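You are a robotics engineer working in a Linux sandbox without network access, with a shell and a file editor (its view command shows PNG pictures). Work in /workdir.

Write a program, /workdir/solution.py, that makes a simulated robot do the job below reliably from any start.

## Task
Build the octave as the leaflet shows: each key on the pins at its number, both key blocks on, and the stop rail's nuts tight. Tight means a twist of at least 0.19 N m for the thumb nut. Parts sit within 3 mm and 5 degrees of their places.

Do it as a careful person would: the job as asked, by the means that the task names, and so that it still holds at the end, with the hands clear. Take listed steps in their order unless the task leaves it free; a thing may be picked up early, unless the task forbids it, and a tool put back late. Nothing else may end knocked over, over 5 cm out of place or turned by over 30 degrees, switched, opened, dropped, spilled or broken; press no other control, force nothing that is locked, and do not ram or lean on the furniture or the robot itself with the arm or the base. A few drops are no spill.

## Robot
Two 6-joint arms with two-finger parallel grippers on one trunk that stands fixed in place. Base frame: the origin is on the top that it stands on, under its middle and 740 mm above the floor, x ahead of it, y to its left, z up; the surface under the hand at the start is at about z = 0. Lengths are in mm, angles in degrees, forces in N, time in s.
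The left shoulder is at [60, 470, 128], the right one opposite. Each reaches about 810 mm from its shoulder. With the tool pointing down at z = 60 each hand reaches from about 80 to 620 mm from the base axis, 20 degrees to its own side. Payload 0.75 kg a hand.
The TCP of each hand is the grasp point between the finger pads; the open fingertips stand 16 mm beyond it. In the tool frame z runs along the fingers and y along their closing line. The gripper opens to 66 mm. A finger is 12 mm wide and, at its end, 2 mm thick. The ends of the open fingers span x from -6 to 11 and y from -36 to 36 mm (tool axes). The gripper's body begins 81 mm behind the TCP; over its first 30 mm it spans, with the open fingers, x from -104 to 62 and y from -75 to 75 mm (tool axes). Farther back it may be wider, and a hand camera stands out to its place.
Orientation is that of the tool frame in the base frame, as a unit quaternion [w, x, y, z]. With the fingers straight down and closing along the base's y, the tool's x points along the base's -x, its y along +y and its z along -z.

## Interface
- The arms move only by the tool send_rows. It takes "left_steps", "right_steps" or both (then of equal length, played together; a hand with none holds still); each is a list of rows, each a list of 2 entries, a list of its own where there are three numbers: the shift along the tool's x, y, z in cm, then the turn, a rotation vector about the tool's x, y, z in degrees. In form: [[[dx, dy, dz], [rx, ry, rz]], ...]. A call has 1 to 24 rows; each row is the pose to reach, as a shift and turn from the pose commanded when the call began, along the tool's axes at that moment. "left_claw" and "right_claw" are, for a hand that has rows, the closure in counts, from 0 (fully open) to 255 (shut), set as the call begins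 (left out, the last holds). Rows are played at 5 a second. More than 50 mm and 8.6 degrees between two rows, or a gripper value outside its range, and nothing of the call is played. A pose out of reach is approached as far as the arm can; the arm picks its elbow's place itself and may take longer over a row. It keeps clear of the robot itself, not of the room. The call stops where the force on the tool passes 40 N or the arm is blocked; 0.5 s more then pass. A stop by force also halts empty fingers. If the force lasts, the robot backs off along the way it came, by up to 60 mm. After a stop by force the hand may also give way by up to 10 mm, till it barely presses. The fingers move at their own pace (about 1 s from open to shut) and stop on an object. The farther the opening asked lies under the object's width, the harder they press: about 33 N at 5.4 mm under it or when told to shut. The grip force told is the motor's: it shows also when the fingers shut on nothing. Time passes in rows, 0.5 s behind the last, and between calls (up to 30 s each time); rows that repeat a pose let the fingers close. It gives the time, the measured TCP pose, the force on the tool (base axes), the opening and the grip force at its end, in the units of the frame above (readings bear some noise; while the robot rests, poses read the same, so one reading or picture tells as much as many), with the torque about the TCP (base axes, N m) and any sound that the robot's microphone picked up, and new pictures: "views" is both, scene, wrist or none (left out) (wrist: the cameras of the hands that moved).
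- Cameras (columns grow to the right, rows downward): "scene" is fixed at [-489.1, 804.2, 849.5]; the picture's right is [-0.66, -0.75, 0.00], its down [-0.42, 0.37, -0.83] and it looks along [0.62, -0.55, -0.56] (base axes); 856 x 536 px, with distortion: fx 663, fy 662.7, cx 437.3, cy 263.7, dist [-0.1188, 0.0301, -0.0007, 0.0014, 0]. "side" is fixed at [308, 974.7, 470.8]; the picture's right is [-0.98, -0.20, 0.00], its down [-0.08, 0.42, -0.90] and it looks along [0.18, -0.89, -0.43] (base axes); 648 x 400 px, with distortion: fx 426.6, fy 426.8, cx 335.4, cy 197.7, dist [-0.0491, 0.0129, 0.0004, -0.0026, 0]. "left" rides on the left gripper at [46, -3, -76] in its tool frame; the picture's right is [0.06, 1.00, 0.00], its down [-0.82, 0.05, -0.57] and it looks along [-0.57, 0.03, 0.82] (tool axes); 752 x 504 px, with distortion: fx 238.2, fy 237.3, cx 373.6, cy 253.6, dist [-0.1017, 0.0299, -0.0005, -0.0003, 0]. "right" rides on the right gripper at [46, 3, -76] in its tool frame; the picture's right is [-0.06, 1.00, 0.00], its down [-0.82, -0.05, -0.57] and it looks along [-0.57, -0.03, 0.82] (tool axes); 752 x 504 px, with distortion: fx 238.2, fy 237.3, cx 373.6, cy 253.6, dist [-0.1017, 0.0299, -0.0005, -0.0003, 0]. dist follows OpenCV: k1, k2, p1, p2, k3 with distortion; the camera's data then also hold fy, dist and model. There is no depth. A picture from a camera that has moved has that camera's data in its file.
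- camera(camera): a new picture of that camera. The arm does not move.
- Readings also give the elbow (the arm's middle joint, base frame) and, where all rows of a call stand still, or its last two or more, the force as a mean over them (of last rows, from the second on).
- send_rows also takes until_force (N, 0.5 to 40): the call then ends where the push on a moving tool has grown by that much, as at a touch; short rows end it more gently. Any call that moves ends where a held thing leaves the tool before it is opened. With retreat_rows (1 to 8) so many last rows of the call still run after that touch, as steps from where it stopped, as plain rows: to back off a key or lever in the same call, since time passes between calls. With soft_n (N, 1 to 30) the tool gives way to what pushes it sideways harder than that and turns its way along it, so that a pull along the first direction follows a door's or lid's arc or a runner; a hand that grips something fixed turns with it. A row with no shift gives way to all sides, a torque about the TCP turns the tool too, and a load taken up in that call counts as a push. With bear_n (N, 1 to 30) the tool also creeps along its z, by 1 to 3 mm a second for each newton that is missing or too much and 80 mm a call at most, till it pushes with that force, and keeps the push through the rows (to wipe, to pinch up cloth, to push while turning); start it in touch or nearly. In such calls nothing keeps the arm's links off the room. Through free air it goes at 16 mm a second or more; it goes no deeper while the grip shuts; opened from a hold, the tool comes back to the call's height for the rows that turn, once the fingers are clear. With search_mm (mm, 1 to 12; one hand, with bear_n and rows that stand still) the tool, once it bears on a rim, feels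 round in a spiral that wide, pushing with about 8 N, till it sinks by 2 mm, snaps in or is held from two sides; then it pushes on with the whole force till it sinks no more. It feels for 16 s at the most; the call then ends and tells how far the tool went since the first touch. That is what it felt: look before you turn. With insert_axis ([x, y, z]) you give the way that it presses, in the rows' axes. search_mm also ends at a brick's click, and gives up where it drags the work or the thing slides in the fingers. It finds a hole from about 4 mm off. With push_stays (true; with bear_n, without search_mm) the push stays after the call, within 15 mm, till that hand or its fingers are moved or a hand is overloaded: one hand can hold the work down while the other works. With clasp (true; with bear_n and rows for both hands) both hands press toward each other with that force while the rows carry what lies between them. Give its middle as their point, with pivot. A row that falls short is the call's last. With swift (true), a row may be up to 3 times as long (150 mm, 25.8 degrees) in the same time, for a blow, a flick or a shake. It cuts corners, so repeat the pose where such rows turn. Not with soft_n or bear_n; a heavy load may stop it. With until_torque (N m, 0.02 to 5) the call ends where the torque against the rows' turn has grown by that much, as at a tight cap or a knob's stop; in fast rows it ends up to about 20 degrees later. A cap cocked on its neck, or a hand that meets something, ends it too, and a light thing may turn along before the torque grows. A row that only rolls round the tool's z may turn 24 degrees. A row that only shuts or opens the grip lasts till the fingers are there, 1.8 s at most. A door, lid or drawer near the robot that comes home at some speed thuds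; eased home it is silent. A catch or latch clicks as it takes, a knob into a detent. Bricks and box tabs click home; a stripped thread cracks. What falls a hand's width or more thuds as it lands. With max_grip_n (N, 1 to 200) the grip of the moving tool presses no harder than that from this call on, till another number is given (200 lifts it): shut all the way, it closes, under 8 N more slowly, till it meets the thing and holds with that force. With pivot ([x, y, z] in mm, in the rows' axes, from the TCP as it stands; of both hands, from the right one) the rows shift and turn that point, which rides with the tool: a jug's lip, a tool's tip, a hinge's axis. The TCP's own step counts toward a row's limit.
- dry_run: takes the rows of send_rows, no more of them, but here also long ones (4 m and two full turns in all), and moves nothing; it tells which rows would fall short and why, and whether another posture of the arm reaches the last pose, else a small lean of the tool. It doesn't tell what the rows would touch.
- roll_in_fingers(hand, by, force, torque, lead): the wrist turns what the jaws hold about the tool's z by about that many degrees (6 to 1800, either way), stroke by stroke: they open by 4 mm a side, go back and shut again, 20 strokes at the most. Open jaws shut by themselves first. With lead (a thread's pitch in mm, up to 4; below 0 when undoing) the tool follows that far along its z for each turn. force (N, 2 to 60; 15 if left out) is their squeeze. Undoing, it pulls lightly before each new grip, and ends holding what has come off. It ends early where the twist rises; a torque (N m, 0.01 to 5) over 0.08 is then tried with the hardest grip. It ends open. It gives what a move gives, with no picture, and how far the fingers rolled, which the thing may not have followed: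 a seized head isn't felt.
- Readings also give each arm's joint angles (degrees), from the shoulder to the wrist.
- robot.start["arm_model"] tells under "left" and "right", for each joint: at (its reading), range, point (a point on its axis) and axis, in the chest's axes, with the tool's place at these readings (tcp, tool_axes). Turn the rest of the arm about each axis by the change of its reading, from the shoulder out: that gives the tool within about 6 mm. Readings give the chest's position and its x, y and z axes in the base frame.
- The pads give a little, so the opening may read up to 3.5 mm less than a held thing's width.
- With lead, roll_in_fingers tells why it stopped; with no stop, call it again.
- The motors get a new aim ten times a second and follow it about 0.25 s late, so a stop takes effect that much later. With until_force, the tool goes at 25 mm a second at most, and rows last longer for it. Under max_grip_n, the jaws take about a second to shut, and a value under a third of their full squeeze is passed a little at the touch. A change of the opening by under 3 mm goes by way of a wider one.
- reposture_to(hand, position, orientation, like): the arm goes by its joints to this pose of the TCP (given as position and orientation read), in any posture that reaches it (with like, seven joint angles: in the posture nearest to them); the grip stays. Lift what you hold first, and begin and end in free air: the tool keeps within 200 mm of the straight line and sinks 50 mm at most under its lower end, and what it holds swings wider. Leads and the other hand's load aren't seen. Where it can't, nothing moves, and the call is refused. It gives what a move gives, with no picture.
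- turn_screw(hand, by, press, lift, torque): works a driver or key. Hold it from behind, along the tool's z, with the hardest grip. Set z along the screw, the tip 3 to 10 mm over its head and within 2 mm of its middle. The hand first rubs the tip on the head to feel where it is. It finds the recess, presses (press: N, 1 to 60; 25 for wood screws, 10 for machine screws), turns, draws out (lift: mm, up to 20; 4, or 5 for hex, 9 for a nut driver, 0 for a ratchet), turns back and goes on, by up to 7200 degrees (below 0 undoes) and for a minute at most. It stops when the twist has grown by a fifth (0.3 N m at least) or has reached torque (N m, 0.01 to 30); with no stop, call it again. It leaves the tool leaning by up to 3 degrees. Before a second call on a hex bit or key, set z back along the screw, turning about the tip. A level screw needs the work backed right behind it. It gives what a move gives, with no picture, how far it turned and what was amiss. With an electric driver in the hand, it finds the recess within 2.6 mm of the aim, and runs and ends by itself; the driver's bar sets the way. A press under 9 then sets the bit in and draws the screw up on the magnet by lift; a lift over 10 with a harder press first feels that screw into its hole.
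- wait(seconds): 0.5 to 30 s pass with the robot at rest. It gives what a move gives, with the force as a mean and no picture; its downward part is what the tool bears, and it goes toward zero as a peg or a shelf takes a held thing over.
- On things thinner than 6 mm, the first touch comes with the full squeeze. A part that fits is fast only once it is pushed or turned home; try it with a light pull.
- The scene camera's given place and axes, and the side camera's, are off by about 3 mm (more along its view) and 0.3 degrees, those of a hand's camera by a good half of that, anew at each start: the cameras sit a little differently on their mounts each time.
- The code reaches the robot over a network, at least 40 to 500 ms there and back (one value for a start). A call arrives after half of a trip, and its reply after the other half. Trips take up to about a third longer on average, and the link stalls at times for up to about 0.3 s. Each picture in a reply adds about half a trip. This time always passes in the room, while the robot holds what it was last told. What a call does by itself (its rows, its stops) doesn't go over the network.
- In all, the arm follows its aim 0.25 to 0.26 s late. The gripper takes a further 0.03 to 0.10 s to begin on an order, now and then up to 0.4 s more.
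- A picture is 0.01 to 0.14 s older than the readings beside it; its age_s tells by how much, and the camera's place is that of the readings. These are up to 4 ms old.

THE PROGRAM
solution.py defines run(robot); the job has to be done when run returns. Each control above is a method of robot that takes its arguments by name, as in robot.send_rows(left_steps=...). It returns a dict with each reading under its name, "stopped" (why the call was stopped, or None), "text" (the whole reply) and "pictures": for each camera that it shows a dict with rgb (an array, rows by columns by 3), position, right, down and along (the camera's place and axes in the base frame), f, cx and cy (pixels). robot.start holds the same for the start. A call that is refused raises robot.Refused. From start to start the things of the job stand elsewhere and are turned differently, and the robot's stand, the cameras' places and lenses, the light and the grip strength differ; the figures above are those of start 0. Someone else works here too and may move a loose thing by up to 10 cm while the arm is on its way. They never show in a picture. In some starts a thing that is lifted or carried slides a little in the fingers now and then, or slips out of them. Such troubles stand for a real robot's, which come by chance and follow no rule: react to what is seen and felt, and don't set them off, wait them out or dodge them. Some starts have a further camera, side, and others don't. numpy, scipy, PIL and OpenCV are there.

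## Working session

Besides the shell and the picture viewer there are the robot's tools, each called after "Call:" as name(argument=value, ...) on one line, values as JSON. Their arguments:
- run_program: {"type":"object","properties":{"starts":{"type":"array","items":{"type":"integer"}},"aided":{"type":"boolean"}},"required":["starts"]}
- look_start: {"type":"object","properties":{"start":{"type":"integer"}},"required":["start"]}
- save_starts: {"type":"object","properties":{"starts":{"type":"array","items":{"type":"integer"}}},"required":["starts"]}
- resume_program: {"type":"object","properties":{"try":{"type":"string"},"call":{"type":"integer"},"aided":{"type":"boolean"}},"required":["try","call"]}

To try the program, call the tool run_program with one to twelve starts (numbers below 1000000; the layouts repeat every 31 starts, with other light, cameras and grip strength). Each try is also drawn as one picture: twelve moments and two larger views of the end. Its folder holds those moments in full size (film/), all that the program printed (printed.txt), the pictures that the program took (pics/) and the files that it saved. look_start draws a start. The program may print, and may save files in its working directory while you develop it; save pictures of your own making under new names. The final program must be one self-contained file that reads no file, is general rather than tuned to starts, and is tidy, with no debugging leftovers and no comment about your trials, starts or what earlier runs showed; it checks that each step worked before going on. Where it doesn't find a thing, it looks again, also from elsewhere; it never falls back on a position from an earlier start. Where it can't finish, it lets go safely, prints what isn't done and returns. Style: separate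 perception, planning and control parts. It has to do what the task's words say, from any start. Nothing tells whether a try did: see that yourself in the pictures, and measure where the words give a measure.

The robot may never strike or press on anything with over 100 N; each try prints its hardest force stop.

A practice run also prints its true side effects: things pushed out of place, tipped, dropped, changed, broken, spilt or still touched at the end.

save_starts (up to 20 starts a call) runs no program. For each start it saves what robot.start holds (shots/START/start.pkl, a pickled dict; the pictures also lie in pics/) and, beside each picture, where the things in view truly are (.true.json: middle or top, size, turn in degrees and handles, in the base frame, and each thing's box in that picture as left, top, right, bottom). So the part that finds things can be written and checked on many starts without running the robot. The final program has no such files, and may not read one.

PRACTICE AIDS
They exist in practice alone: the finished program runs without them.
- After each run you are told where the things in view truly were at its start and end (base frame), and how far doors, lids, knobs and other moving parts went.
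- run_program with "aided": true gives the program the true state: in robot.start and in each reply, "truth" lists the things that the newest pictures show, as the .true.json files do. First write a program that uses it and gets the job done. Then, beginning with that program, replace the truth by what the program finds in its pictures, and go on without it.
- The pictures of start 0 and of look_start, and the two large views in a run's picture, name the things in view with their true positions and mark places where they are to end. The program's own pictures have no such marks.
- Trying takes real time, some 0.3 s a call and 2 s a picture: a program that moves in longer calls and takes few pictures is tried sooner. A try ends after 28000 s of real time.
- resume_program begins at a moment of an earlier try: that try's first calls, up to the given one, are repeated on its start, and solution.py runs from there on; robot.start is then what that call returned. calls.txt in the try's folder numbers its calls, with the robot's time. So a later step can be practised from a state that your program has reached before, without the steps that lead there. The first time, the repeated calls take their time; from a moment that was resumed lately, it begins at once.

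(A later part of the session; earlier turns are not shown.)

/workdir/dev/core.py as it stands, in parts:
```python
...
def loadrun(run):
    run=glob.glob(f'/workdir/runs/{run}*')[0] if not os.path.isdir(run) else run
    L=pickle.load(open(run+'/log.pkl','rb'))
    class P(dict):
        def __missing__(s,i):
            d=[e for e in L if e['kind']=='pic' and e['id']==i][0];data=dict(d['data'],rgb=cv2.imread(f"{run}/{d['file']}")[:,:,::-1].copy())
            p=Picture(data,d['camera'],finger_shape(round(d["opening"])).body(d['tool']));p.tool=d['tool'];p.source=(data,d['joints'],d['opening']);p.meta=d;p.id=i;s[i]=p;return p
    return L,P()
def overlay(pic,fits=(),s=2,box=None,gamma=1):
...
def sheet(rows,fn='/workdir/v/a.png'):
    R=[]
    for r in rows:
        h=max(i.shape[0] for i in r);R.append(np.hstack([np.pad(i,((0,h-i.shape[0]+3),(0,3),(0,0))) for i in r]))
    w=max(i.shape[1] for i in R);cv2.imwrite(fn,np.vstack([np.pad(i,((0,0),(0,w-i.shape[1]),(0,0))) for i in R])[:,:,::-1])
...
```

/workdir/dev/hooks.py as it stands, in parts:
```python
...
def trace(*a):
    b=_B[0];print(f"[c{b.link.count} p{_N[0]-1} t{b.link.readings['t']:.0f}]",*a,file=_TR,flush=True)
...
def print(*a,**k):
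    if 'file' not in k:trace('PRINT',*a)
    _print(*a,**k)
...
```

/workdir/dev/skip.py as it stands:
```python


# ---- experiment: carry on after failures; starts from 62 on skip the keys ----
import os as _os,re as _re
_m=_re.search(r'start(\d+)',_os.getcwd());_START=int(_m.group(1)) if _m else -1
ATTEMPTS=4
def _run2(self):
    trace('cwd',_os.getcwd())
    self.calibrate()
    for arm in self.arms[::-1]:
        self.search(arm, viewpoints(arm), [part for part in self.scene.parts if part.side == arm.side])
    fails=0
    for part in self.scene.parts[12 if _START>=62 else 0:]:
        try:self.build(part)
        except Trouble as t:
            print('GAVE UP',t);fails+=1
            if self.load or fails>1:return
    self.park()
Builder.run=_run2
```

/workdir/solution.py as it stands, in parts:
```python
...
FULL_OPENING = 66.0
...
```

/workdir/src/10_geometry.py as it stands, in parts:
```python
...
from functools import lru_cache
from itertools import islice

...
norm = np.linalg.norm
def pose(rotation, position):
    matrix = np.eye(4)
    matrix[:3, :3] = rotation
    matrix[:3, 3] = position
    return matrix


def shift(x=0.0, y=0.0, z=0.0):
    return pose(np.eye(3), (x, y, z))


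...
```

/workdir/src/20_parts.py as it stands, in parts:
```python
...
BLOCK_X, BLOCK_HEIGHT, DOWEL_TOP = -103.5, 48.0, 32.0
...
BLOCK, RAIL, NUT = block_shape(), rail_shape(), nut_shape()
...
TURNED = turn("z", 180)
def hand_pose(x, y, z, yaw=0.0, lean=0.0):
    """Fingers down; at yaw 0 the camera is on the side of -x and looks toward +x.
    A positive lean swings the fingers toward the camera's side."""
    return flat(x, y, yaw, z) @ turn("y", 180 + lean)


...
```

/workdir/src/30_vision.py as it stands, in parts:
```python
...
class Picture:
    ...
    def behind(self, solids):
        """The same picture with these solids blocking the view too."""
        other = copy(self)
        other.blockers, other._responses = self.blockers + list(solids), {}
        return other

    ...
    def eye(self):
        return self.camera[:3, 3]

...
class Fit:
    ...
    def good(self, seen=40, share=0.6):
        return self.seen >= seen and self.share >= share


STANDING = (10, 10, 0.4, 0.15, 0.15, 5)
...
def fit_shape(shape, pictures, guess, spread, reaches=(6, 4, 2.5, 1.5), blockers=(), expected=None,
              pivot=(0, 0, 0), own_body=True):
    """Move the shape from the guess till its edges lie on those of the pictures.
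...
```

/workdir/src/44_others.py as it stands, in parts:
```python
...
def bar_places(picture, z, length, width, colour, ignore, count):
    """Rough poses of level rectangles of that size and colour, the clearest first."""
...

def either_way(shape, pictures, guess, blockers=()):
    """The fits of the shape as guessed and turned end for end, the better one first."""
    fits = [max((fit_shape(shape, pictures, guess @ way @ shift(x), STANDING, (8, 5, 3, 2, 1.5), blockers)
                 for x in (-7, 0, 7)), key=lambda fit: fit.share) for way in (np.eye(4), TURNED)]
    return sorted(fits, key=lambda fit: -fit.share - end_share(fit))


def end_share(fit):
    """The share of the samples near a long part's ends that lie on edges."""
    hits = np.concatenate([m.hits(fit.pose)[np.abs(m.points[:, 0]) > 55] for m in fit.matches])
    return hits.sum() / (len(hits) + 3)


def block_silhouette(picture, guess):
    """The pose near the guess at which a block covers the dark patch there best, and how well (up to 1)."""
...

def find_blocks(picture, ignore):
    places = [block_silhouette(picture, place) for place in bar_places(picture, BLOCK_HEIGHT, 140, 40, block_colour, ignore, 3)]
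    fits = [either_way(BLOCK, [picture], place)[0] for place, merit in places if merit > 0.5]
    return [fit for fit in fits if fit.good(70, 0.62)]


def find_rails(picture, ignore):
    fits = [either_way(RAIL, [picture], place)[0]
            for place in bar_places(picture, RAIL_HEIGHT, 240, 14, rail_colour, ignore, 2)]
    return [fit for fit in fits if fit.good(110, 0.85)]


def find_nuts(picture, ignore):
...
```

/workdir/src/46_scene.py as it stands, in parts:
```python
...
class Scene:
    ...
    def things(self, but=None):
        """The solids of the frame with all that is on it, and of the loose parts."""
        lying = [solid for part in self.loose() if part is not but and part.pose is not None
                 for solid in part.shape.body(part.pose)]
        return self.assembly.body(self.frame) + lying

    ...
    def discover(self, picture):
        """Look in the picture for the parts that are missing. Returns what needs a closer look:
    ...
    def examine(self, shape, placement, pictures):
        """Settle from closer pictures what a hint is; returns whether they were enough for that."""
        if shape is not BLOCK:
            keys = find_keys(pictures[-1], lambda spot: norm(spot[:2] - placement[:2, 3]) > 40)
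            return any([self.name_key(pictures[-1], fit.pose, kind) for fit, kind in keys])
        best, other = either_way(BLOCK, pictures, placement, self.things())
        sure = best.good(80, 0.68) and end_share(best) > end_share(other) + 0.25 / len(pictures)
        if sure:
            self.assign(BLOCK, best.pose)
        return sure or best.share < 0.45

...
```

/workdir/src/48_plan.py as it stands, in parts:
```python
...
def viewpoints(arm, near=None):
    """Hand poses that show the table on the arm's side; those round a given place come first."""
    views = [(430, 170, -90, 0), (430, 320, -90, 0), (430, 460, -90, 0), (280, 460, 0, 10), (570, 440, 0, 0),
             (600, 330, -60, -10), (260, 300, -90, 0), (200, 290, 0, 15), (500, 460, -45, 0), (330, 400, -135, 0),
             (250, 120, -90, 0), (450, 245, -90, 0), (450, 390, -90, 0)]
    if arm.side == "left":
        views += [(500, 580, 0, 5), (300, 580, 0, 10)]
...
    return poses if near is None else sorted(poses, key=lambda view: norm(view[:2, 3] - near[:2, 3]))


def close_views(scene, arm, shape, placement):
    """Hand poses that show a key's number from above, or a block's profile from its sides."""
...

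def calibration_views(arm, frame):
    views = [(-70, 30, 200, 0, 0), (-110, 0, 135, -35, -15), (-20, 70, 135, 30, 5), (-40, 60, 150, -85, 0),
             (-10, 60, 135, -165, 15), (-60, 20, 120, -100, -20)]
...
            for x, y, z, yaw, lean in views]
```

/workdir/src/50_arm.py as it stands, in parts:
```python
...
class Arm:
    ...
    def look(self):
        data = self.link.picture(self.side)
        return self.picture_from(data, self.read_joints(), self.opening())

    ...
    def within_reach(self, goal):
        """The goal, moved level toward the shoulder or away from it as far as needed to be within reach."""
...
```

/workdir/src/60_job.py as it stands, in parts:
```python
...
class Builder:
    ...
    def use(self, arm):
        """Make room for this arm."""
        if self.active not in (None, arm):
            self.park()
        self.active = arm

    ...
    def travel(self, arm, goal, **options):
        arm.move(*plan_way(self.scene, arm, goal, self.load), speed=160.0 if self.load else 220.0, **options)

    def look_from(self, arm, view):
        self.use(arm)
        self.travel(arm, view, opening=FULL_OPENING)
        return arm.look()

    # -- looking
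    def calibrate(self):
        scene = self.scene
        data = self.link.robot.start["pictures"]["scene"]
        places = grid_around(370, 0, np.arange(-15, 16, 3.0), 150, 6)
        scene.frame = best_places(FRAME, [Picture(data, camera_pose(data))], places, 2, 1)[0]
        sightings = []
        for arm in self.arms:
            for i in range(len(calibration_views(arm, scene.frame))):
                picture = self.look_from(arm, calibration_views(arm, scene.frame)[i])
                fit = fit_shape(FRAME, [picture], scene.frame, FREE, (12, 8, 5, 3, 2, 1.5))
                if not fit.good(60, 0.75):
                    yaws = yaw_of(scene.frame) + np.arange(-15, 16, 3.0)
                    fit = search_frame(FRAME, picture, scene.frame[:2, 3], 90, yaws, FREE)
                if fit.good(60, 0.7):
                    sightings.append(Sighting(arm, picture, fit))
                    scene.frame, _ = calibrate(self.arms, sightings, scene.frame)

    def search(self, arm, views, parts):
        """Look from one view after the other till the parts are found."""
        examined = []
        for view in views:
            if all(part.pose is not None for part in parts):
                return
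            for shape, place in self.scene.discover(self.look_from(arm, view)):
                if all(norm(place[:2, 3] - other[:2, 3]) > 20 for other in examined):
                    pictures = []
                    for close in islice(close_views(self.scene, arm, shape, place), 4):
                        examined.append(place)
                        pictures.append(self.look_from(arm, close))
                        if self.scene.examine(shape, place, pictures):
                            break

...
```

View /workdir/v/a.png

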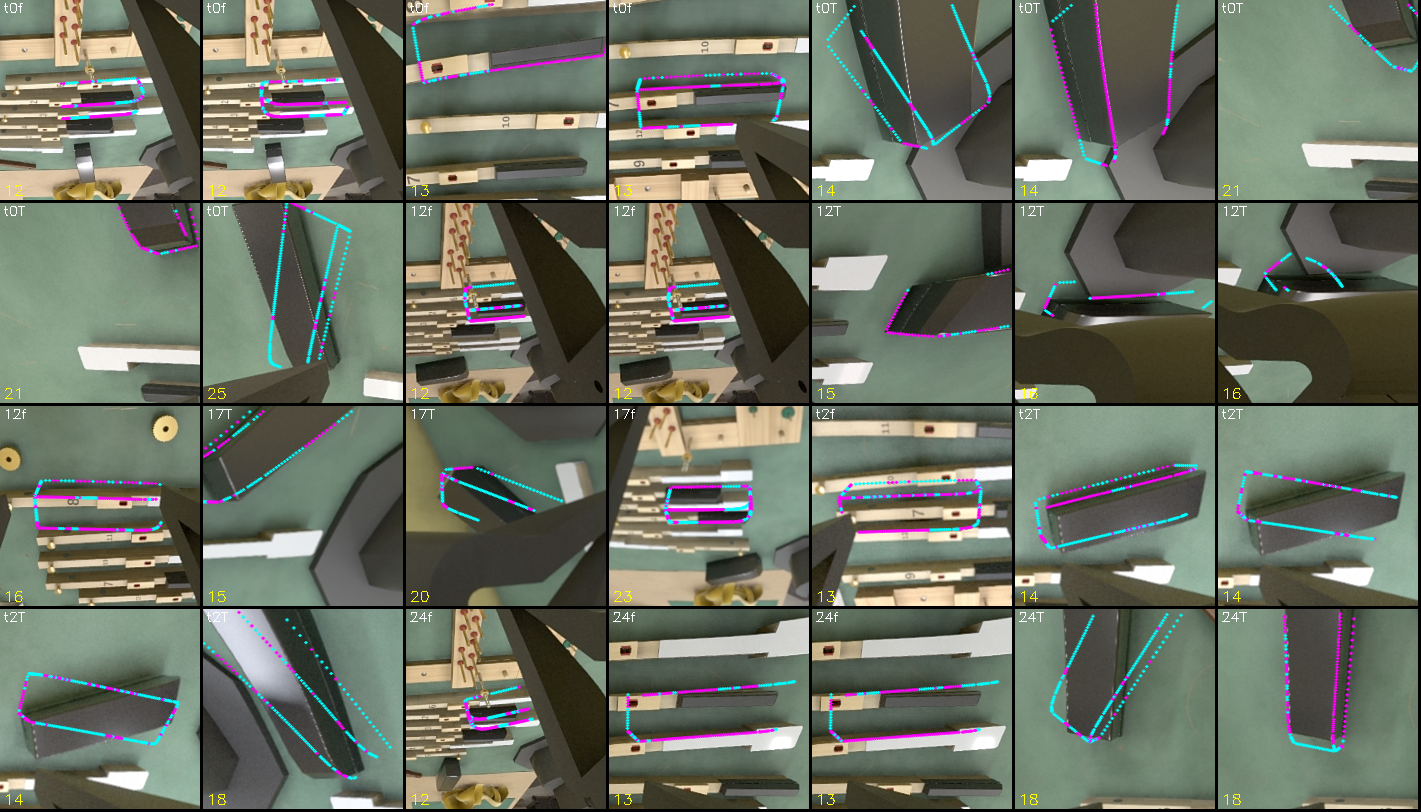

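```bash
cd /workdir; python3 - <<'E'
def sub(fn,a,b,n=1):
    s=open(fn).read();assert s.count(a)>=1,(fn,a);s=s.replace(a,b,n);open(fn,'w').write(s)
f='src/44_others.py'
s=open(f).read();i=s.index('def either_way');j=s.index('def end_share')
s=s[:i]+'''def either_way(shape, pictures, guesses, blockers=()):
    """The fits of the shape as guessed and turned end for end, the better one first."""
    fits = [[], []]
    for guess in guesses:
        for found, way in zip(fits, (np.eye(4), TURNED)):
            found += [fit_shape(shape, pictures, guess @ way @ shift(x), STANDING, (8, 5, 3, 2, 1.5), blockers) for x in (-7, 0, 7)]
        best = sorted((max(found, key=long_share) for found in fits), key=long_share, reverse=True)
        if long_share(best[0]) > 0.8:
            break
    return best


def long_share(fit):
    return (fit.share + end_share(fit)) / 2


'''+s[j:]
i=s.index('def find_blocks');j=s.index('def find_rails')
s=s[:i]+'''def find_blocks(picture, ignore):
    """Fits to what may be key blocks."""
    fits = []
    for place in bar_places(picture, BLOCK_HEIGHT, 140, 40, block_colour, ignore, 3):
        place, merit = block_silhouette(picture, place)
        if merit > 0.6 and all(norm(place[:2, 3] - fit.pose[:2, 3]) > 30 for fit in fits):
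            fit = either_way(BLOCK, [picture], [place @ shift(y=y) for y in (0, -7, 7)])[0]
            fits += [fit] if fit.seen >= 70 and (merit > 0.78 or long_share(fit) > 0.71) else []
    return fits


'''+s[j:]
s=s.replace('either_way(RAIL, [picture], place)[0]','either_way(RAIL, [picture], [place])[0]')
open(f,'w').write(s)
sub('src/46_scene.py','''        best, other = either_way(BLOCK, pictures, placement, self.things())
        sure = best.good(80, 0.68) and end_share(best) > end_share(other) + 0.25 / len(pictures)
''','''        outline = block_silhouette(pictures[0].behind(self.things()), placement)[0]
        guesses = [placement, *(outline @ shift(y=y) for y in (0, -7, 7))]
        best, other = either_way(BLOCK, pictures, guesses, self.things())
        sure = best.good(80, 0.7) and end_share(best) > max(0.62, end_share(other) + 0.25 / len(pictures))
''')
f='src/60_job.py'
sub(f,'''    def look_from(self, arm, view):
        self.use(arm)
        self.travel(arm, view, opening=FULL_OPENING)
        return arm.look()
''','''    def looks_from(self, arm, views):
        """A picture from each of the views that the hand gets to."""
        for view in views:
            self.use(arm)
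            try:
                self.travel(arm, arm.within_reach(view), opening=FULL_OPENING)
            except Trouble as trouble:
                print(f"A view is left out: {trouble}")
                continue
            yield arm.look()
''')
sub(f,'''            for i in range(len(calibration_views(arm, scene.frame))):
                picture = self.look_from(arm, calibration_views(arm, scene.frame)[i])
''','''            for picture in self.looks_from(arm, (scene.frame @ view for view in calibration_views(arm))):
''')
sub(f,'''        for view in views:
            if all(part.pose is not None for part in parts):
                return
            for shape, place in self.scene.discover(self.look_from(arm, view)):
                if all(norm(place[:2, 3] - other[:2, 3]) > 20 for other in examined):
                    pictures = []
                    for close in islice(close_views(self.scene, arm, shape, place), 4):
                        examined.append(place)
                        pictures.append(self.look_from(arm, close))
''','''        for picture in self.looks_from(arm, takewhile(lambda _: any(part.pose is None for part in parts), views)):
            for shape, place in self.scene.discover(picture):
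                if all(norm(place[:2, 3] - other[:2, 3]) > 20 for other in examined):
                    pictures = []
                    for close in islice(self.looks_from(arm, close_views(self.scene, arm, shape, place)), 4):
                        examined.append(place)
                        pictures.append(close)
''')
sub('src/10_geometry.py','from itertools import islice','from itertools import islice, takewhile')
f='src/48_plan.py'
sub(f,'def calibration_views(arm, frame):\n','def calibration_views(arm):\n    """Hand poses in the frame\'s axes that show it from many sides."""\n')
sub(f,'''    return [arm.within_reach(frame @ hand_pose(x, arm.outward * y, z, arm.outward * yaw, lean))
            for x, y, z, yaw, lean in views]''','''    return [hand_pose(x, arm.outward * y, z, arm.outward * yaw, lean) for x, y, z, yaw, lean in views]''')
sub(f,'poses = [arm.within_reach(hand_pose(x, arm.outward * y, 200, arm.outward * yaw, lean)) for x, y, yaw, lean in views]','poses = [hand_pose(x, arm.outward * y, 200, arm.outward * yaw, lean) for x, y, yaw, lean in views]')
E
./build.sh dev/hooks.py dev/skip.py; python3 dev/names.py
```

```text
undefined set()
unused []
unknown attrs set()
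```

Call:
run_program(starts=[63,67,74,78], aided=true)

```text
start 63: the program ran to its end; ended at 1383 s after 578 calls; force stops 0; side effects: none; picture: runs/010_start63/film.png
truly, at the start (base frame, mm): octave frame middle [394.0, -31.0, 41.0], turned -89.0 degrees; loose natural key middle [385.0, 126.0, 19.0], turned -90.0 degrees; loose sharp key middle [394.0, 176.0, 19.0], turned -88.0 degrees; loose natural key middle [385.0, 217.0, 19.0], turned -90.0 degrees; loose sharp key middle [434.0, 260.0, 19.0], turned -92.0 degrees; loose natural key middle [385.0, 305.0, 19.0], turned -89.0 degrees; loose natural key middle [388.0, 351.0, 19.0], turned -90.0 degrees; loose sharp key middle [404.0, -197.0, 19.0], turned -87.0 degrees; loose natural key middle [391.0, -251.0, 19.0], turned -90.0 degrees; loose sharp key middle [468.0, -296.0, 19.0], turned -90.0 degrees; loose natural key middle [406.0, -342.0, 19.0], turned -92.0 degrees; loose sharp key middle [412.0, -397.0, 19.0], turned -91.0 degrees; loose natural key middle [386.0, -437.0, 19.0], turned -89.0 degrees; key block middle [299.0, 452.0, 24.0], turned 42.0 degrees; key block middle [300.0, -568.0, 24.0], turned 60.0 degrees; key stop rail middle [435.0, 537.0, 6.0], turned 87.0 degrees
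truly, at the end (base frame, mm): octave frame middle [422.0, -47.0, 41.0], turned -91.0 degrees; loose natural key middle [385.0, 126.0, 19.0], turned -90.0 degrees; loose sharp key middle [394.0, 176.0, 19.0], turned -88.0 degrees; loose natural key middle [385.0, 217.0, 19.0], turned -90.0 degrees; loose sharp key middle [434.0, 260.0, 19.0], turned -92.0 degrees; loose natural key middle [385.0, 305.0, 19.0], turned -89.0 degrees; loose natural key middle [388.0, 351.0, 19.0], turned -90.0 degrees; loose sharp key middle [404.0, -197.0, 19.0], turned -87.0 degrees; loose natural key middle [391.0, -251.0, 19.0], turned -90.0 degrees; loose sharp key middle [468.0, -296.0, 19.0], turned -90.0 degrees; loose natural key middle [406.0, -342.0, 19.0], turned -92.0 degrees; loose sharp key middle [412.0, -397.0, 19.0], turned -91.0 degrees; loose natural key middle [386.0, -437.0, 19.0], turned -89.0 degrees; key block middle [320.0, 59.0, 42.0], turned -91.0 degrees; key block middle [316.0, -148.0, 42.0], turned -91.0 degrees; key stop rail middle [404.0, -47.0, 64.0], turned -91.0 degrees
right thumb nut: the right hand was stopped: stopped in row 10 (right hand): the held thing left the tool; the commanded pose is now the measured one
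right thumb nut: right thumb nut was not found
right thumb nut: right thumb nut was not found
right thumb nut: right thumb nut was not found
GAVE UP right thumb nut could not be put on
Not finished: the left hand was stopped: out of reach

start 67: the program ran to its end; ended at 1543 s after 615 calls; force stops 0; side effects: none; picture: runs/010_start67/film.png
truly, at the start (base frame, mm): octave frame middle [373.0, -48.0, 41.0], turned -92.0 degrees; loose natural key middle [363.0, 132.0, 19.0], turned -93.0 degrees; loose sharp key middle [417.0, 174.0, 19.0], turned -90.0 degrees; loose natural key middle [330.0, 219.0, 19.0], turned -90.0 degrees; loose sharp key middle [414.0, 260.0, 19.0], turned -90.0 degrees; loose natural key middle [391.0, 298.0, 19.0], turned -90.0 degrees; loose natural key middle [441.0, 366.0, 19.0], turned 82.0 degrees; loose sharp key middle [438.0, -205.0, 19.0], turned -91.0 degrees; loose natural key middle [366.0, -257.0, 19.0], turned -90.0 degrees; loose sharp key middle [477.0, -298.0, 19.0], turned -87.0 degrees; loose natural key middle [390.0, -340.0, 19.0], turned -90.0 degrees; loose sharp key middle [410.0, -385.0, 19.0], turned -90.0 degrees; loose natural key middle [404.0, -420.0, 19.0], turned -90.0 degrees; key block middle [270.0, 471.0, 24.0], turned 112.0 degrees; key block middle [345.0, -536.0, 24.0], turned 16.0 degrees; key stop rail middle [527.0, 478.0, 6.0], turned -161.0 degrees
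truly, at the end (base frame, mm): octave frame middle [380.0, -46.0, 41.0], turned -90.0 degrees; loose natural key middle [363.0, 132.0, 19.0], turned -93.0 degrees; loose sharp key middle [417.0, 174.0, 19.0], turned -90.0 degrees; loose natural key middle [330.0, 219.0, 19.0], turned -90.0 degrees; loose sharp key middle [414.0, 260.0, 19.0], turned -90.0 degrees; loose natural key middle [391.0, 298.0, 19.0], turned -90.0 degrees; loose natural key middle [441.0, 366.0, 19.0], turned 82.0 degrees; loose sharp key middle [438.0, -205.0, 19.0], turned -91.0 degrees; loose natural key middle [366.0, -257.0, 19.0], turned -90.0 degrees; loose sharp key middle [477.0, -298.0, 19.0], turned -87.0 degrees; loose natural key middle [390.0, -340.0, 19.0], turned -90.0 degrees; loose sharp key middle [410.0, -385.0, 19.0], turned -90.0 degrees; loose natural key middle [404.0, -420.0, 19.0], turned -90.0 degrees; key block middle [277.0, 59.0, 42.0], turned -91.0 degrees; key block middle [275.0, -149.0, 42.0], turned -90.0 degrees; key stop rail middle [362.0, -46.0, 64.0], turned 90.0 degrees
stop rail: it does not go onto its pins
stop rail: it does not sit right
stop rail: stop rail was not found
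stop rail: stop rail was not found
GAVE UP stop rail could not be put on
right thumb nut: the right hand was stopped: stopped in row 12 (right hand): the held thing left the tool; the commanded pose is now the measured one
right thumb nut: right thumb nut was not found
right thumb nut: right thumb nut was not found
right thumb nut: right thumb nut was not found
GAVE UP right thumb nut could not be put on

start 74: the program ran to its end; ended at 986 s after 382 calls; force stops 0; side effects: none; picture: runs/010_start74/film.png
truly, at the start (base frame, mm): octave frame middle [350.0, 8.0, 41.0], turned -90.0 degrees; loose natural key middle [282.0, 167.0, 19.0], turned -89.0 degrees; loose sharp key middle [347.0, 218.0, 19.0], turned -89.0 degrees; loose natural key middle [338.0, 261.0, 19.0], turned -91.0 degrees; loose sharp key middle [390.0, 304.0, 19.0], turned -88.0 degrees; loose natural key middle [346.0, 356.0, 19.0], turned -91.0 degrees; loose natural key middle [338.0, 401.0, 19.0], turned -90.0 degrees; loose sharp key middle [350.0, -155.0, 19.0], turned -92.0 degrees; loose natural key middle [289.0, -208.0, 19.0], turned -90.0 degrees; loose sharp key middle [362.0, -249.0, 19.0], turned -90.0 degrees; loose natural key middle [340.0, -290.0, 19.0], turned -90.0 degrees; loose sharp key middle [360.0, -335.0, 19.0], turned -90.0 degrees; loose natural key middle [376.0, -386.0, 19.0], turned -93.0 degrees; key block middle [356.0, 540.0, 24.0], turned -72.0 degrees; key block middle [82.0, -342.0, 24.0], turned 87.0 degrees; key stop rail middle [468.0, 448.0, 6.0], turned 1.0 degrees
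truly, at the end (base frame, mm): octave frame middle [352.0, -6.0, 41.0], turned -90.0 degrees; loose natural key middle [282.0, 167.0, 19.0], turned -89.0 degrees; loose sharp key middle [347.0, 218.0, 19.0], turned -89.0 degrees; loose natural key middle [338.0, 261.0, 19.0], turned -91.0 degrees; loose sharp key middle [390.0, 304.0, 19.0], turned -88.0 degrees; loose natural key middle [346.0, 356.0, 19.0], turned -91.0 degrees; loose natural key middle [390.0, 417.0, 19.0], turned -89.0 degrees; loose sharp key middle [350.0, -155.0, 19.0], turned -92.0 degrees; loose natural key middle [289.0, -208.0, 19.0], turned -90.0 degrees; loose sharp key middle [362.0, -249.0, 19.0], turned -90.0 degrees; loose natural key middle [340.0, -290.0, 19.0], turned -90.0 degrees; loose sharp key middle [360.0, -335.0, 19.0], turned -90.0 degrees; loose natural key middle [376.0, -386.0, 19.0], turned -93.0 degrees; key block middle [248.0, 98.0, 42.0], turned -90.0 degrees; key block middle [82.0, -342.0, 24.0], turned 87.0 degrees; key stop rail middle [333.0, -5.0, 64.0], turned -90.0 degrees
right key block: it is out of reach
right key block: it is out of reach
right key block: it is out of reach
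right key block: it is out of reach
GAVE UP right key block could not be put on
right thumb nut: the right hand was stopped: stopped in row 16 (right hand): the held thing left the tool; the commanded pose is now the measured one
right thumb nut: right thumb nut was not found
right thumb nut: right thumb nut was not found
right thumb nut: right thumb nut was not found
GAVE UP right thumb nut could not be put on

start 78: the program ran to its end; ended at 1574 s after 547 calls; force stops 0; side effects: none; picture: runs/010_start78/film.png
truly, at the start (base frame, mm): octave frame middle [391.0, -54.0, 41.0], turned -89.0 degrees; loose natural key middle [383.0, 123.0, 19.0], turned -88.0 degrees; loose sharp key middle [409.0, 167.0, 19.0], turned -91.0 degrees; loose natural key middle [391.0, 216.0, 19.0], turned -91.0 degrees; loose sharp key middle [420.0, 256.0, 19.0], turned -91.0 degrees; loose natural key middle [367.0, 301.0, 19.0], turned -88.0 degrees; loose natural key middle [358.0, 361.0, 19.0], turned -93.0 degrees; loose sharp key middle [414.0, -213.0, 19.0], turned -90.0 degrees; loose natural key middle [407.0, -255.0, 19.0], turned -89.0 degrees; loose sharp key middle [418.0, -296.0, 19.0], turned -89.0 degrees; loose natural key middle [390.0, -340.0, 19.0], turned -90.0 degrees; loose sharp key middle [394.0, -379.0, 19.0], turned -92.0 degrees; loose natural key middle [371.0, -426.0, 19.0], turned -92.0 degrees; key block middle [461.0, 435.0, 24.0], turned -77.0 degrees; key block middle [256.0, -535.0, 24.0], turned 124.0 degrees; key stop rail middle [677.0, 382.0, 6.0], turned -129.0 degrees
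truly, at the end (base frame, mm): octave frame middle [390.0, -67.0, 41.0], turned -90.0 degrees; loose natural key middle [383.0, 123.0, 19.0], turned -88.0 degrees; loose sharp key middle [409.0, 167.0, 19.0], turned -91.0 degrees; loose natural key middle [391.0, 216.0, 19.0], turned -91.0 degrees; loose sharp key middle [420.0, 256.0, 19.0], turned -91.0 degrees; loose natural key middle [367.0, 301.0, 19.0], turned -88.0 degrees; loose natural key middle [358.0, 361.0, 19.0], turned -93.0 degrees; loose sharp key middle [414.0, -213.0, 19.0], turned -90.0 degrees; loose natural key middle [407.0, -255.0, 19.0], turned -89.0 degrees; loose sharp key middle [418.0, -296.0, 19.0], turned -89.0 degrees; loose natural key middle [390.0, -340.0, 19.0], turned -90.0 degrees; loose sharp key middle [394.0, -379.0, 19.0], turned -92.0 degrees; loose natural key middle [371.0, -426.0, 19.0], turned -92.0 degrees; key block middle [287.0, 38.0, 42.0], turned -90.0 degrees; key block middle [286.0, -170.0, 42.0], turned -90.0 degrees; key stop rail middle [373.0, -68.0, 64.0], turned 90.0 degrees
left key block: it is not where it was seen
right key block: the right hand cannot reach [ 150. -159.   81.]
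stop rail: it does not sit right
stop rail: stop rail was not found
stop rail: stop rail was not found
stop rail: stop rail was not found
GAVE UP stop rail could not be put on
right thumb nut: the right hand was stopped: stopped in row 16 (right hand): the held thing left the tool; the commanded pose is now the measured one
right thumb nut: right thumb nut was not found
right thumb nut: right thumb nut was not found
GAVE UP right thumb nut could not be put on
```

```bash
cd /workdir; cat > dev/tr.sh <<'E'
#!/bin/bash
# tr.sh RUN FROM-PATTERN [lines]
grep -v -E "calib|found \[\]" /workdir/runs/$1/trace.txt | sed -n "/$2/,\$p" | head -${3:-60} | sed -e 's/\[c[0-9]* /[/' -e 's/ t[0-9]*\]/]/' -e 's/  */ /g' -e 's/\b0\././g' -e 's/frame True//' -e 's/True/T/g' | cut -c1-${4:-150}
E
chmod +x dev/tr.sh; dev/tr.sh 010_start63 "===== left key" 75
```

```text
[p29] ===== left key block [286.6, 454.0, -1.2, 132.6]
[p29] plan ('left', .0, 'x0 z37.0 cam180 zdir[ . . -1.]', None)
[p30] track T 190/.95 [286.7, 454.1, -.8, 132.5]
[p31] load T 190/.95 slid [-.52 -.35 .69 -.31 -.47 -.05] 39.4
[p32] load T 190/.95 slid [-.14 .28 -.19 .36 .39 .07] 39.4
[p32] rel [ .5 .44 65.91 .88 .69 .15]  264/.93 moved [ .27 -.25 .04] F [1.1, -2.6, -3.4]
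[p33] load T 190/.95 slid [ .91 -.13 -.37 -.08 .14 -.02] 39.4
[p33] rel [-.42 .54 43.31 -.23 .17 .08]  273/.93 moved [.05 .1 .01] F [-1.4, 2.8, -4.5]
[p34] load T 190/.95 slid [ .13 .14 -.1 .13 .08 .01] 39.4
[p34] rel [-.69 -.22 18.62 -.05 .09 .12]  281/.85 moved [-.38 -.21 -.08] F [1.1, -3.1, -1.8]
[p35] load T 190/.95 slid [-.12 .09 -.01 .12 -.17 .03] 39.4
[p35] rel [-.17 .13 5.6 -.09 -.23 .12]  275/.82 moved [.28 .11 .06] F [2.7, -5.1, -2.6]
[p35] lowered 6.0 T
[p36] load T 190/.95 slid [ .16 -.06 -.06 -.1 .13 .01] 39.4
[p36] rel [ .03 .03 -.01 -.27 -.14 .13]  281/.78 moved [-.33 -.19 -.11] F [.8, -.3, -2.3]
[p36] lowered .0 T
[p37] SEAT left key block 190/.88 [-.4 .12 -.84 .01 -.4 .1 ]  387/.95 moved [-.09 -.21 .01]
[p37] ===== right key block None
[p41] examine block [298.7, -567.6, .0, 149.8] T [(247, .93, .83, 150), (247, .65, .28, -30)]
[p41] plan ('right', 9.3, 'x12 z37.0 cam180 zdir[-.34 . -.94]', None)
[p42] track T 190/.89 [298.7, -566.7, -1.2, 150.1]
[p43] load T 190/.89 slid [ .24 .15 .05 .15 -.21 -.04] 39.4
[p44] load T 190/.89 slid [-.11 .19 .22 .03 .88 -.01] 39.4
[p44] rel [-.07 -1.06 70.59 -.04 .67 .2 ]  415/.95 moved [.22 .5 .03] F [-7.3, -7.2, -6.0]
[p45] load T 190/.89 slid [-.04 .11 .03 .13 .05 -.01] 39.4
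[p45] rel [-.03 -.08 42.21 -.08 .28 -.11]  344/.90 moved [ .28 -.12 .06] F [-3.7, -4.2, -5.0]
[p46] load T 190/.89 slid [ .08 . -.1 .04 -.03 -.03] 39.4
[p46] rel [-.2 -1.14 18.16 -.3 . .06]  342/.81 moved [-.64 .52 -. ] F [-6.3, -5.1, -5.0]
[p47] load T 190/.89 slid [ .01 -.01 -.02 -.01 -.02 -. ] 39.4
[p47] rel [-.04 -.31 17.98 -.11 .05 .14]  343/.81 moved [ .5 -.42 -.12] F [-5.2, -6.1, -2.7]
[p48] load T 190/.89 slid [ .02 -.04 -.11 -.03 .22 -.02] 39.4
[p48] rel [ .42 .27 5.97 -.13 .28 -. ]  342/.81 moved [-.08 .18 .02] F [-4.3, -2.5, -4.5]
[p48] lowered 6.0 T
[p49] load T 190/.89 slid [-.01 -.08 -.04 -.1 .09 -. ] 39.4
[p49] rel [-.18 .38 .11 .03 .07 -.01]  317/.79 moved [ .13 -.21 . ] F [2.5, 1.7, 1.0]
[p49] lowered .0 T
[p50] SEAT right key block 190/.90 [-.73 .12 -1.33 -.35 .76 .14]  492/.90 moved [-.16 -.06 . ]
[p50] ===== stop rail [422.1, 540.2, .1, 87.8]
[p50] plan ('left', .4, 'x-55 z2.5 cam180 zdir[ . . -1.]', None)
[p51] track T 162/.85 [422.1, 541.5, .7, 87.9]
[p52] load T 143/.86 slid [-.11 .62 1.64 .16 .56 .47] 12.7
[p53] load T 143/.86 slid [-.08 -.14 -.31 -.03 -.12 -.12] 12.7
[p53] rel [ .26 .16 38.64 . -.67 -.22]  408/.84 moved [-.33 .38 .15] F [-8.9, 11.2, -5.3]
[p54] load T 143/.86 slid [ .02 -.03 .02 -.09 -. -.02] 12.7
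[p54] rel [-.25 -.74 26.86 . .2 .28]  373/.83 moved [ .19 -.23 -.07] F [-2.0, 2.7, -2.5]
[p55] load T 143/.86 slid [ .01 -.06 -.02 -.09 .02 -.03] 12.7
[p55] rel [-.48 .4 28.03 -.05 .13 .28]  380/.82 moved [-.54 . -.04] F [-.7, -.1, -1.1]
[p56] load T 143/.86 slid [-.02 -.01 -.08 -.06 -.02 -.01] 12.7
[p56] rel [ .24 -.06 26.77 -.1 -.13 -.06]  364/.82 moved [ .42 -.02 .01] F [-.6, -.4, -1.3]
[p57] load T 143/.86 slid [ .01 -.01 -. -.02 -.07 -.01] 12.7
[p57] rel [-.55 -.74 14.26 -.24 -.08 -.06]  341/.81 moved [-.14 .09 .02] F [-6.5, 8.8, -4.1]
[p57] lowered 15.5 T
[p58] load T 143/.89 slid [-.9 -.03 .18 -.02 .03 -.04] 12.7
[p58] rel [-.65 -.17 1.23 .02 .04 -.05]  333/.76 moved [ . -.11 .08] F [2.1, -3.7, -1.0]
[p58] lowered .0 T
[p59] SEAT stop rail 162/.83 [ .93 -.24 2.22 . -.17 -.12]  526/.85 moved [ .2 .09 -.01]
[p59] ===== right thumb nut [406.5, -519.5, 2.7, -.2]
[p59] plan ('right', .0, 'x-2 z2.5 cam180 zdir[ . . -1.]', None)
[p60] track T 60/1.00 [406.9, -519.2, 1.8, -.2]
[p61] load T 60/1.00 slid [ .99 -.07 -1.44 . .18 -. ] 23.9
[p62] load T 50/.73 slid [ .28 -.09 -.09 .01 .03 -. ] 23.9
[p62] rel [-.9 .1 23. .36 .19 -.02]  664/.72 moved [ .37 .23 -.12] F [-1.1, -2.0, -3.5]
[p63] load T 50/.73 slid [ .04 . -.05 .01 . . ] 23.9
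[p63] rel [ 1.22 -.87 16.12 -.03 -.18 -.07]  664/.70 moved [ .14 -.08 .06] F [3.9, 3.9, -.3]
[p64] load T 50/.73 slid [-.04 -.01 .03 .01 .01 -. ] 23.9
[p64] rel [-.92 -.38 14.8 -.07 .03 -.01]  662/.73 moved [ .28 .31 -.05] F [1.7, 2.4, .3]
[p65] load T 50/.73 slid [ .13 .08 -.15 .01 -.01 . ] 23.9
[p65] rel [ .05 -.79 16.23 -.1 -.06 -.02]  664/.71 moved [-.46 -.22 . ] F [-2.4, -1.8, -2.5]
[p66] load T 50/.73 slid [ .04 .02 -.12 .01 -.01 . ] 23.9
[p66] rel [ .06 .27 14.43 .04 -.05 -.07]  661/.70 moved [-.18 -.01 .06] F [-3.5, -2.2, -3.1]
[p67] load T 49/.69 slid [-.15 -.14 .34 .01 . -. ] 23.9
[p67] rel [ .5 -.84 12.44 -.37 -.39 -.09]  660/.71 moved [.17 .05 .02] F [-3.3, -3.2, 3.2]
[p67] lowered 6.5 False
[p67] stroke 0 .069 149.634 24.2 [-1.67 -1.09 7.44 .56 -.98 -.24] [.5, .3, 2.7]
[p68] nut .871 [.5 .86 8.88] tool [ .07 -.41 31.75]
```

```bash
cd /workdir; dev/tr.sh 010_start63 "p68. nut" 22;  for s in 67 74 78; do echo; echo $s; dev/tr.sh 010_start$s "== right thumb" 100 | grep -E "lowered|stroke|nut|final|REPLY" | head -14; done
```

```text
67
[p143] ===== right thumb nut [625.2, -479.9, -.1, .0]
[p148] lowered 6.5 False
[p148] stroke 0 .06 149.455 24.0 [-2.04 -1.26 7.52 .53 -1.09 -.36] [.9, 1.6, .5]
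[p149] nut .943 [-.1 .58 7.48] tool [-1.1 -1.28 29.21]
[p149] stroke 1 .042 149.529 24.0 [-3.3 -2.15 11.89 .94 -1.51 -.37] [-4.9, -5.6, -2.7]
[p150] nut .9 [-.33 .5 7.5 ] tool [-.15 -.04 25.31]
[p150] stroke 2 .089 149.384 24.2 [-4.43 -2.09 11.41 .79 -1.68 -.61] [-2.3, -2.0, .8]
[p151] nut .871 [-.6 .52 6.87] tool [-.11 -.84 24.21]
[p151] stroke 3 .059 149.402 24.0 [-2.25 -2.39 11.6 .9 -1.29 -.69] [3.4, 5.4, -.9]
[p152] nut .9 [-.71 .38 6.01] tool [ .38 -.41 21.81]
[p152] stroke 4 .03 150.108 24.0 [-3.34 -2.8 12.46 .92 -1.7 -.18] [.1, -.4, .4]
[p153] nut .914 [-1.13 .9 5.73] tool [ .15 .38 20.41]
[p153] stroke 5 .052 149.518 24.0 [-1.48 -1.81 11.14 .67 -1.19 -.58] [-.6, -.5, -.8]
[p154] nut .9 [-.59 .14 4.29] tool [ .97 -.08 21.31]

74
[p40] ===== right thumb nut [516.6, -437.6, .0, -.0]
[p45] lowered 6.5 T
[p45] stroke 0 .09 149.724 24.0 [-4.18 -.9 9.94 .8 -1.54 -.39] [1.9, 1.5, 3.2]
[p46] nut .957 [.07 .84 8.31] tool [-.09 -.39 26.56]
[p46] stroke 1 .034 149.433 24.0 [-2.6 -1.55 13.27 .95 -1.46 -.37] [4.2, 5.2, -.1]
[p47] nut .857 [-.02 1.05 7.21] tool [-.03 .21 25.36]
[p47] stroke 2 .027 149.876 24.0 [-3.07 -2.05 13.54 .78 -1.62 -.34] [.0, -1.4, -.3]
[p48] nut .886 [-.69 1.08 7.06] tool [ .98 .52 24.36]
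[p48] stroke 3 .043 149.524 24.0 [-2.05 -2.08 14.06 1.02 -1.55 -.52] [5.0, 7.3, 1.0]
[p49] nut .914 [-1.12 1.2 5.81] tool [-.45 .03 20.64]
[p49] stroke 4 .006 149.855 24.0 [-2.47 -2.22 12.62 .78 -1.64 -.37] [-4.7, -5.7, -1.0]
[p50] nut .914 [-1.21 1.38 5.65] tool [-.13 1.03 21.55]
[p50] stroke 5 -.006 149.785 24.0 [-2.38 -2.4 13.28 1.01 -1.54 -.32] [1.7, 1.9, .1]
[p51] nut .914 [-1.51 1.52 4.38] tool [ .36 .24 20.54]

78
[p136] ===== right thumb nut [587.2, -389.1, -.7, .0]
[p145] lowered 6.5 T
[p145] stroke 0 .036 149.428 24.0 [-1.87 -1.44 11.62 .89 -1.51 -.35] [-.3, .1, -4.3]
[p146] nut .943 [-.57 -.34 7.07] tool [-1.23 -2.26 26.75]
[p146] stroke 1 .079 149.423 24.0 [-3.1 -.19 11.71 .57 -1.52 -.49] [2.8, 1.8, .1]
[p147] nut .929 [-.76 -.04 6.56] tool [ .11 -.1 26.7 ]
[p147] stroke 2 .021 149.56 24.0 [-3.25 -.36 13.6 .83 -1.68 -.27] [2.1, .7, -.1]
[p148] nut .9 [-.8 .32 5.59] tool [-.09 .36 22.67]
[p148] stroke 3 .068 149.471 24.2 [-2.7 -.88 11.33 .81 -1.44 -.61] [1.6, 1.3, .3]
[p149] nut .929 [-.94 .72 4.93] tool [ .34 -.14 22.79]
[p149] stroke 4 .06 149.359 24.0 [-3.94 -1.55 12.41 .85 -1.68 -.67] [-5.0, -3.6, .3]
[p150] nut .914 [-1.41 1.05 4.87] tool [-.87 .38 20.7 ]
[p150] stroke 5 .04 149.765 24.2 [-1.72 -1.7 12.14 .89 -1.33 -.24] [2.3, 4.0, -.4]
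[p151] nut .914 [-.77 1.13 3.79] tool [ .75 .59 20.79]
```

```bash
cd /workdir; grep -n -A12 "stroke 0" runs/010_start63/trace.txt | cut -c1-220 | sed -e 's/  */ /g'; echo; grep -A5 "stroke 5" runs/010_start74/trace.txt | cut -c1-260| sed -e 's/  */ /g'; cd dev; python3 - <<'E'
from core import *
L,P=loadrun('010_start74')
i=[k for k,e in enumerate(L) if e['kind']=='pic' and e['id']==51][0]
for e in L[i-5:i+8]:
    if e['kind']=='call':
        a=e['args'];r=e['reply'];st=a.get('right_steps',[])
        print(e['n'],e['name'],len(st),np.round(st[-1],1).tolist() if st else '',a.get('right_claw'),a.get('max_grip_n'),'->',r['t'],r['right_position'],r['right_grip_width'],r['right_gripper_force'],r['right_wrist_torque'],r['right_ft_force'],r['right_joint angles'][-1],r['stopped'])
sheet([[overlay(P[i],[],3,(290,130,480,290)) for i in (45,46,51)]])
E
```

```text
108:[c170 p67 t418] stroke 0 0.069 149.634 24.2 [-1.67 -1.09 7.44 0.56 -0.98 -0.24] [0.5, 0.3, 2.7]
109-[c173 p68 t424] nut 0.871 [0.5 0.86 8.88] tool [ 0.07 -0.41 31.75]
110-[c176 p68 t432] stroke 1 0.06 149.622 24.2 [-2.67 -2.25 11.81 0.81 -1.48 -0.37] [-2.1, -0.5, 0.0]
111-[c179 p69 t437] nut 0.757 [ 0.51 -0.16 9.24] tool [ 0.56 -0.89 27.09]
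112-[c182 p69 t445] stroke 2 0.022 149.858 24.2 [-2.65 -2.11 12.4 0.81 -1.49 -0.2 ] [-2.2, -2.3, -1.5]
113-[c185 p70 t451] nut 0.886 [0.45 0.09 8.19] tool [ 0.56 -0.08 25.09]
114-[c188 p70 t459] stroke 3 0.096 149.57 23.9 [-1.83 -2.18 14.03 0.95 -1.51 -0.51] [5.7, 7.7, 2.3]
115-[c191 p71 t464] nut 0.871 [0.44 0.36 7.31] tool [ 0.05 -0.25 20.31]
116-[c194 p71 t472] stroke 4 0.026 149.676 24.2 [-2.97 -2.57 13.44 1.1 -1.7 -0.42] [1.7, 2.3, -0.7]
117-[c197 p72 t477] nut 0.857 [0.08 0.8 6.58] tool [-0.15 -0.34 20.41]
118-[c200 p72 t485] stroke 5 0.056 149.611 24.2 [-3.08 -2.73 13.11 1.02 -1.78 -0.53] [0.6, 2.0, -0.6]
119-[c203 p73 t491] nut 0.829 [-0.06 0.85 6.24] tool [ 0.05 -0.25 20.8 ]
120-[c206 p73 t499] stroke 6 0.106 149.265 24.2 [-2.38 -2.98 12.82 1.05 -1.61 -0.8 ] [1.1, 1.4, 1.0]
--
231:[c456 p168 t1122] stroke 0 0.051 149.343 24.2 [-3.78 -1.42 14.69 0.86 -1.31 -0.28] [-0.5, -1.1, -3.4]
232-[c459 p169 t1128] nut 0.829 [ 0.19 -1.05 8.09] tool [-0.9 -1.32 26.33]
233-[c462 p169 t1136] stroke 1 0.088 149.418 24.2 [-4.41 -0.77 17.51 0.93 -1.87 -0.52] [1.8, -2.1, 0.6]
234-[c465 p170 t1142] nut 0.857 [ 0.08 -1.9 7.09] tool [ 1.1 -0.71 25.61]
235-[c468 p170 t1150] stroke 2 0.023 149.883 24.2 [-6.81 -0.5 18.27 0.96 -2.15 0.1 ] [-3.5, 2.1, -0.3]
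236-[c471 p171 t1155] nut 0.621 [ 0.82 -2.26 8.61] tool [ 1.36 -0.79 24.38]
237-[c474 p171 t1163] stroke 3 0.056 149.314 24.2 [-6.96 -0.62 18.16 0.93 -2.08 -0.31] [-4.8, 7.1, -1.7]
238-[c477 p172 t1168] nut 0.571 [ 1.18 -2.12 8.43] tool [ 0.35 -0.84 22.56]
239-[c480 p172 t1176] stroke 4 0.082 149.892 24.2 [-5.81 -1.09 18.51 0.92 -2.13 -0.12] [-1.0, 0.2, 0.5]
240-[c483 p173 t1182] nut 0.886 [-0.57 -2.09 4.53] tool [ 0.24 -1.03 19.79]
241-[c486 p173 t1190] stroke 5 0.008 149.776 24.2 [-4.98 -1.03 16.46 0.98 -2.04 -0.08] [-0.5, -0.6, -0.2]
242-[c489 p174 t1195] nut 0.75 [ 0.25 -2.52 5.02] tool [ 0.97 -0.67 21.73]
243-[c492 p174 t1203] stroke 6 0.007 149.818 24.2 [-5.4 -1.19 18.95 1.02 -2.26 0.04] [1.2, -2.5, -0.1]

[c168 p50 t442] stroke 5 -0.006 149.785 24.0 [-2.38 -2.4 13.28 1.01 -1.54 -0.32] [1.7, 1.9, 0.1]
[c171 p51 t448] nut 0.914 [-1.51 1.52 4.38] tool [ 0.36 0.24 20.54]
[c174 p51 t456] stroke 6 0.058 149.332 24.0 [-2.65 -2.4 13.15 1.1 -1.63 -0.69] [-0.3, -0.5, 0.8]
[c177 p52 t461] nut 0.914 [-1.89 1.27 3.59] tool [ 0.36 0.64 20.54]
[c180 p52 t469] REPLY send_rows stopped in row 16 (right hand): the held thing left the tool; the commanded pose is now the measured one {}
[c180 p52 t469] PRINT right thumb nut: the right hand was stopped: stopped in row 16 (right hand): the held thing left the tool; the commanded pose is now the measured one
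167 send_rows 4 [[0.0, 0.0, 0.0], [-0.0, -0.0, -0.0]] 255 None -> 438.5 [334.1, -97.8, 92.0] 24.0 10.4 [0.24, -0.14, 0.03] [-3.2, -5.5, -0.4] -150.0 None
168 send_rows 16 [[0.0, 0.0, 0.0], [0.0, 0.0, 300.0]] None None -> 442.4 [332.4, -96.9, 91.5] 24.0 10.2 [-0.19, 0.28, 0.0] [1.7, 1.9, 0.1] 149.7 None
169 send_rows 4 [[0.0, 0.0, 0.0], [-0.0, -0.0, -0.0]] 116 None -> 444.0 [332.9, -96.5, 91.5] 36.0 0.0 [-0.17, 0.2, 0.0] [3.5, 4.8, 0.0] 150.1 None
170 send_rows 16 [[0.0, 0.0, 0.0], [0.0, 0.0, -300.0]] None None -> 447.9 [333.7, -97.1, 91.9] 36.0 0.1 [-0.07, 0.1, -0.05] [1.2, 1.9, 0.2] -149.9 None
172 send_rows 5 [[0.0, 0.0, 0.0], [0.0, 0.0, 0.1]] None None -> 449.8 [333.7, -97.2, 91.9] 36.0 0.0 [-0.06, 0.1, -0.03] [1.2, 2.7, -0.5] -150.0 None
173 send_rows 4 [[0.0, 0.0, 0.0], [0.0, -0.0, -0.0]] 255 None -> 451.8 [334.3, -97.8, 91.8] 24.0 10.6 [0.24, -0.18, -0.02] [-3.2, -3.0, 0.7] -150.0 None
174 send_rows 16 [[0.0, 0.0, 0.0], [0.0, 0.0, 299.9]] None None -> 455.7 [332.5, -97.2, 91.6] 24.0 10.7 [-0.07, 0.08, 0.06] [-0.3, -0.5, 0.8] 149.4 None
175 send_rows 4 [[0.0, -0.0, 0.0], [0.0, -0.0, 0.0]] 116 None -> 457.3 [333.0, -96.9, 91.6] 36.0 0.1 [-0.18, 0.23, 0.0] [1.9, 2.0, -0.4] 149.7 None
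176 send_rows 16 [[0.0, 0.0, 0.0], [0.0, 0.0, -300.0]] None None -> 461.1 [333.3, -97.1, 91.9] 36.0 0.0 [-0.11, 0.14, -0.04] [2.0, 2.6, -0.7] -149.7 None
```

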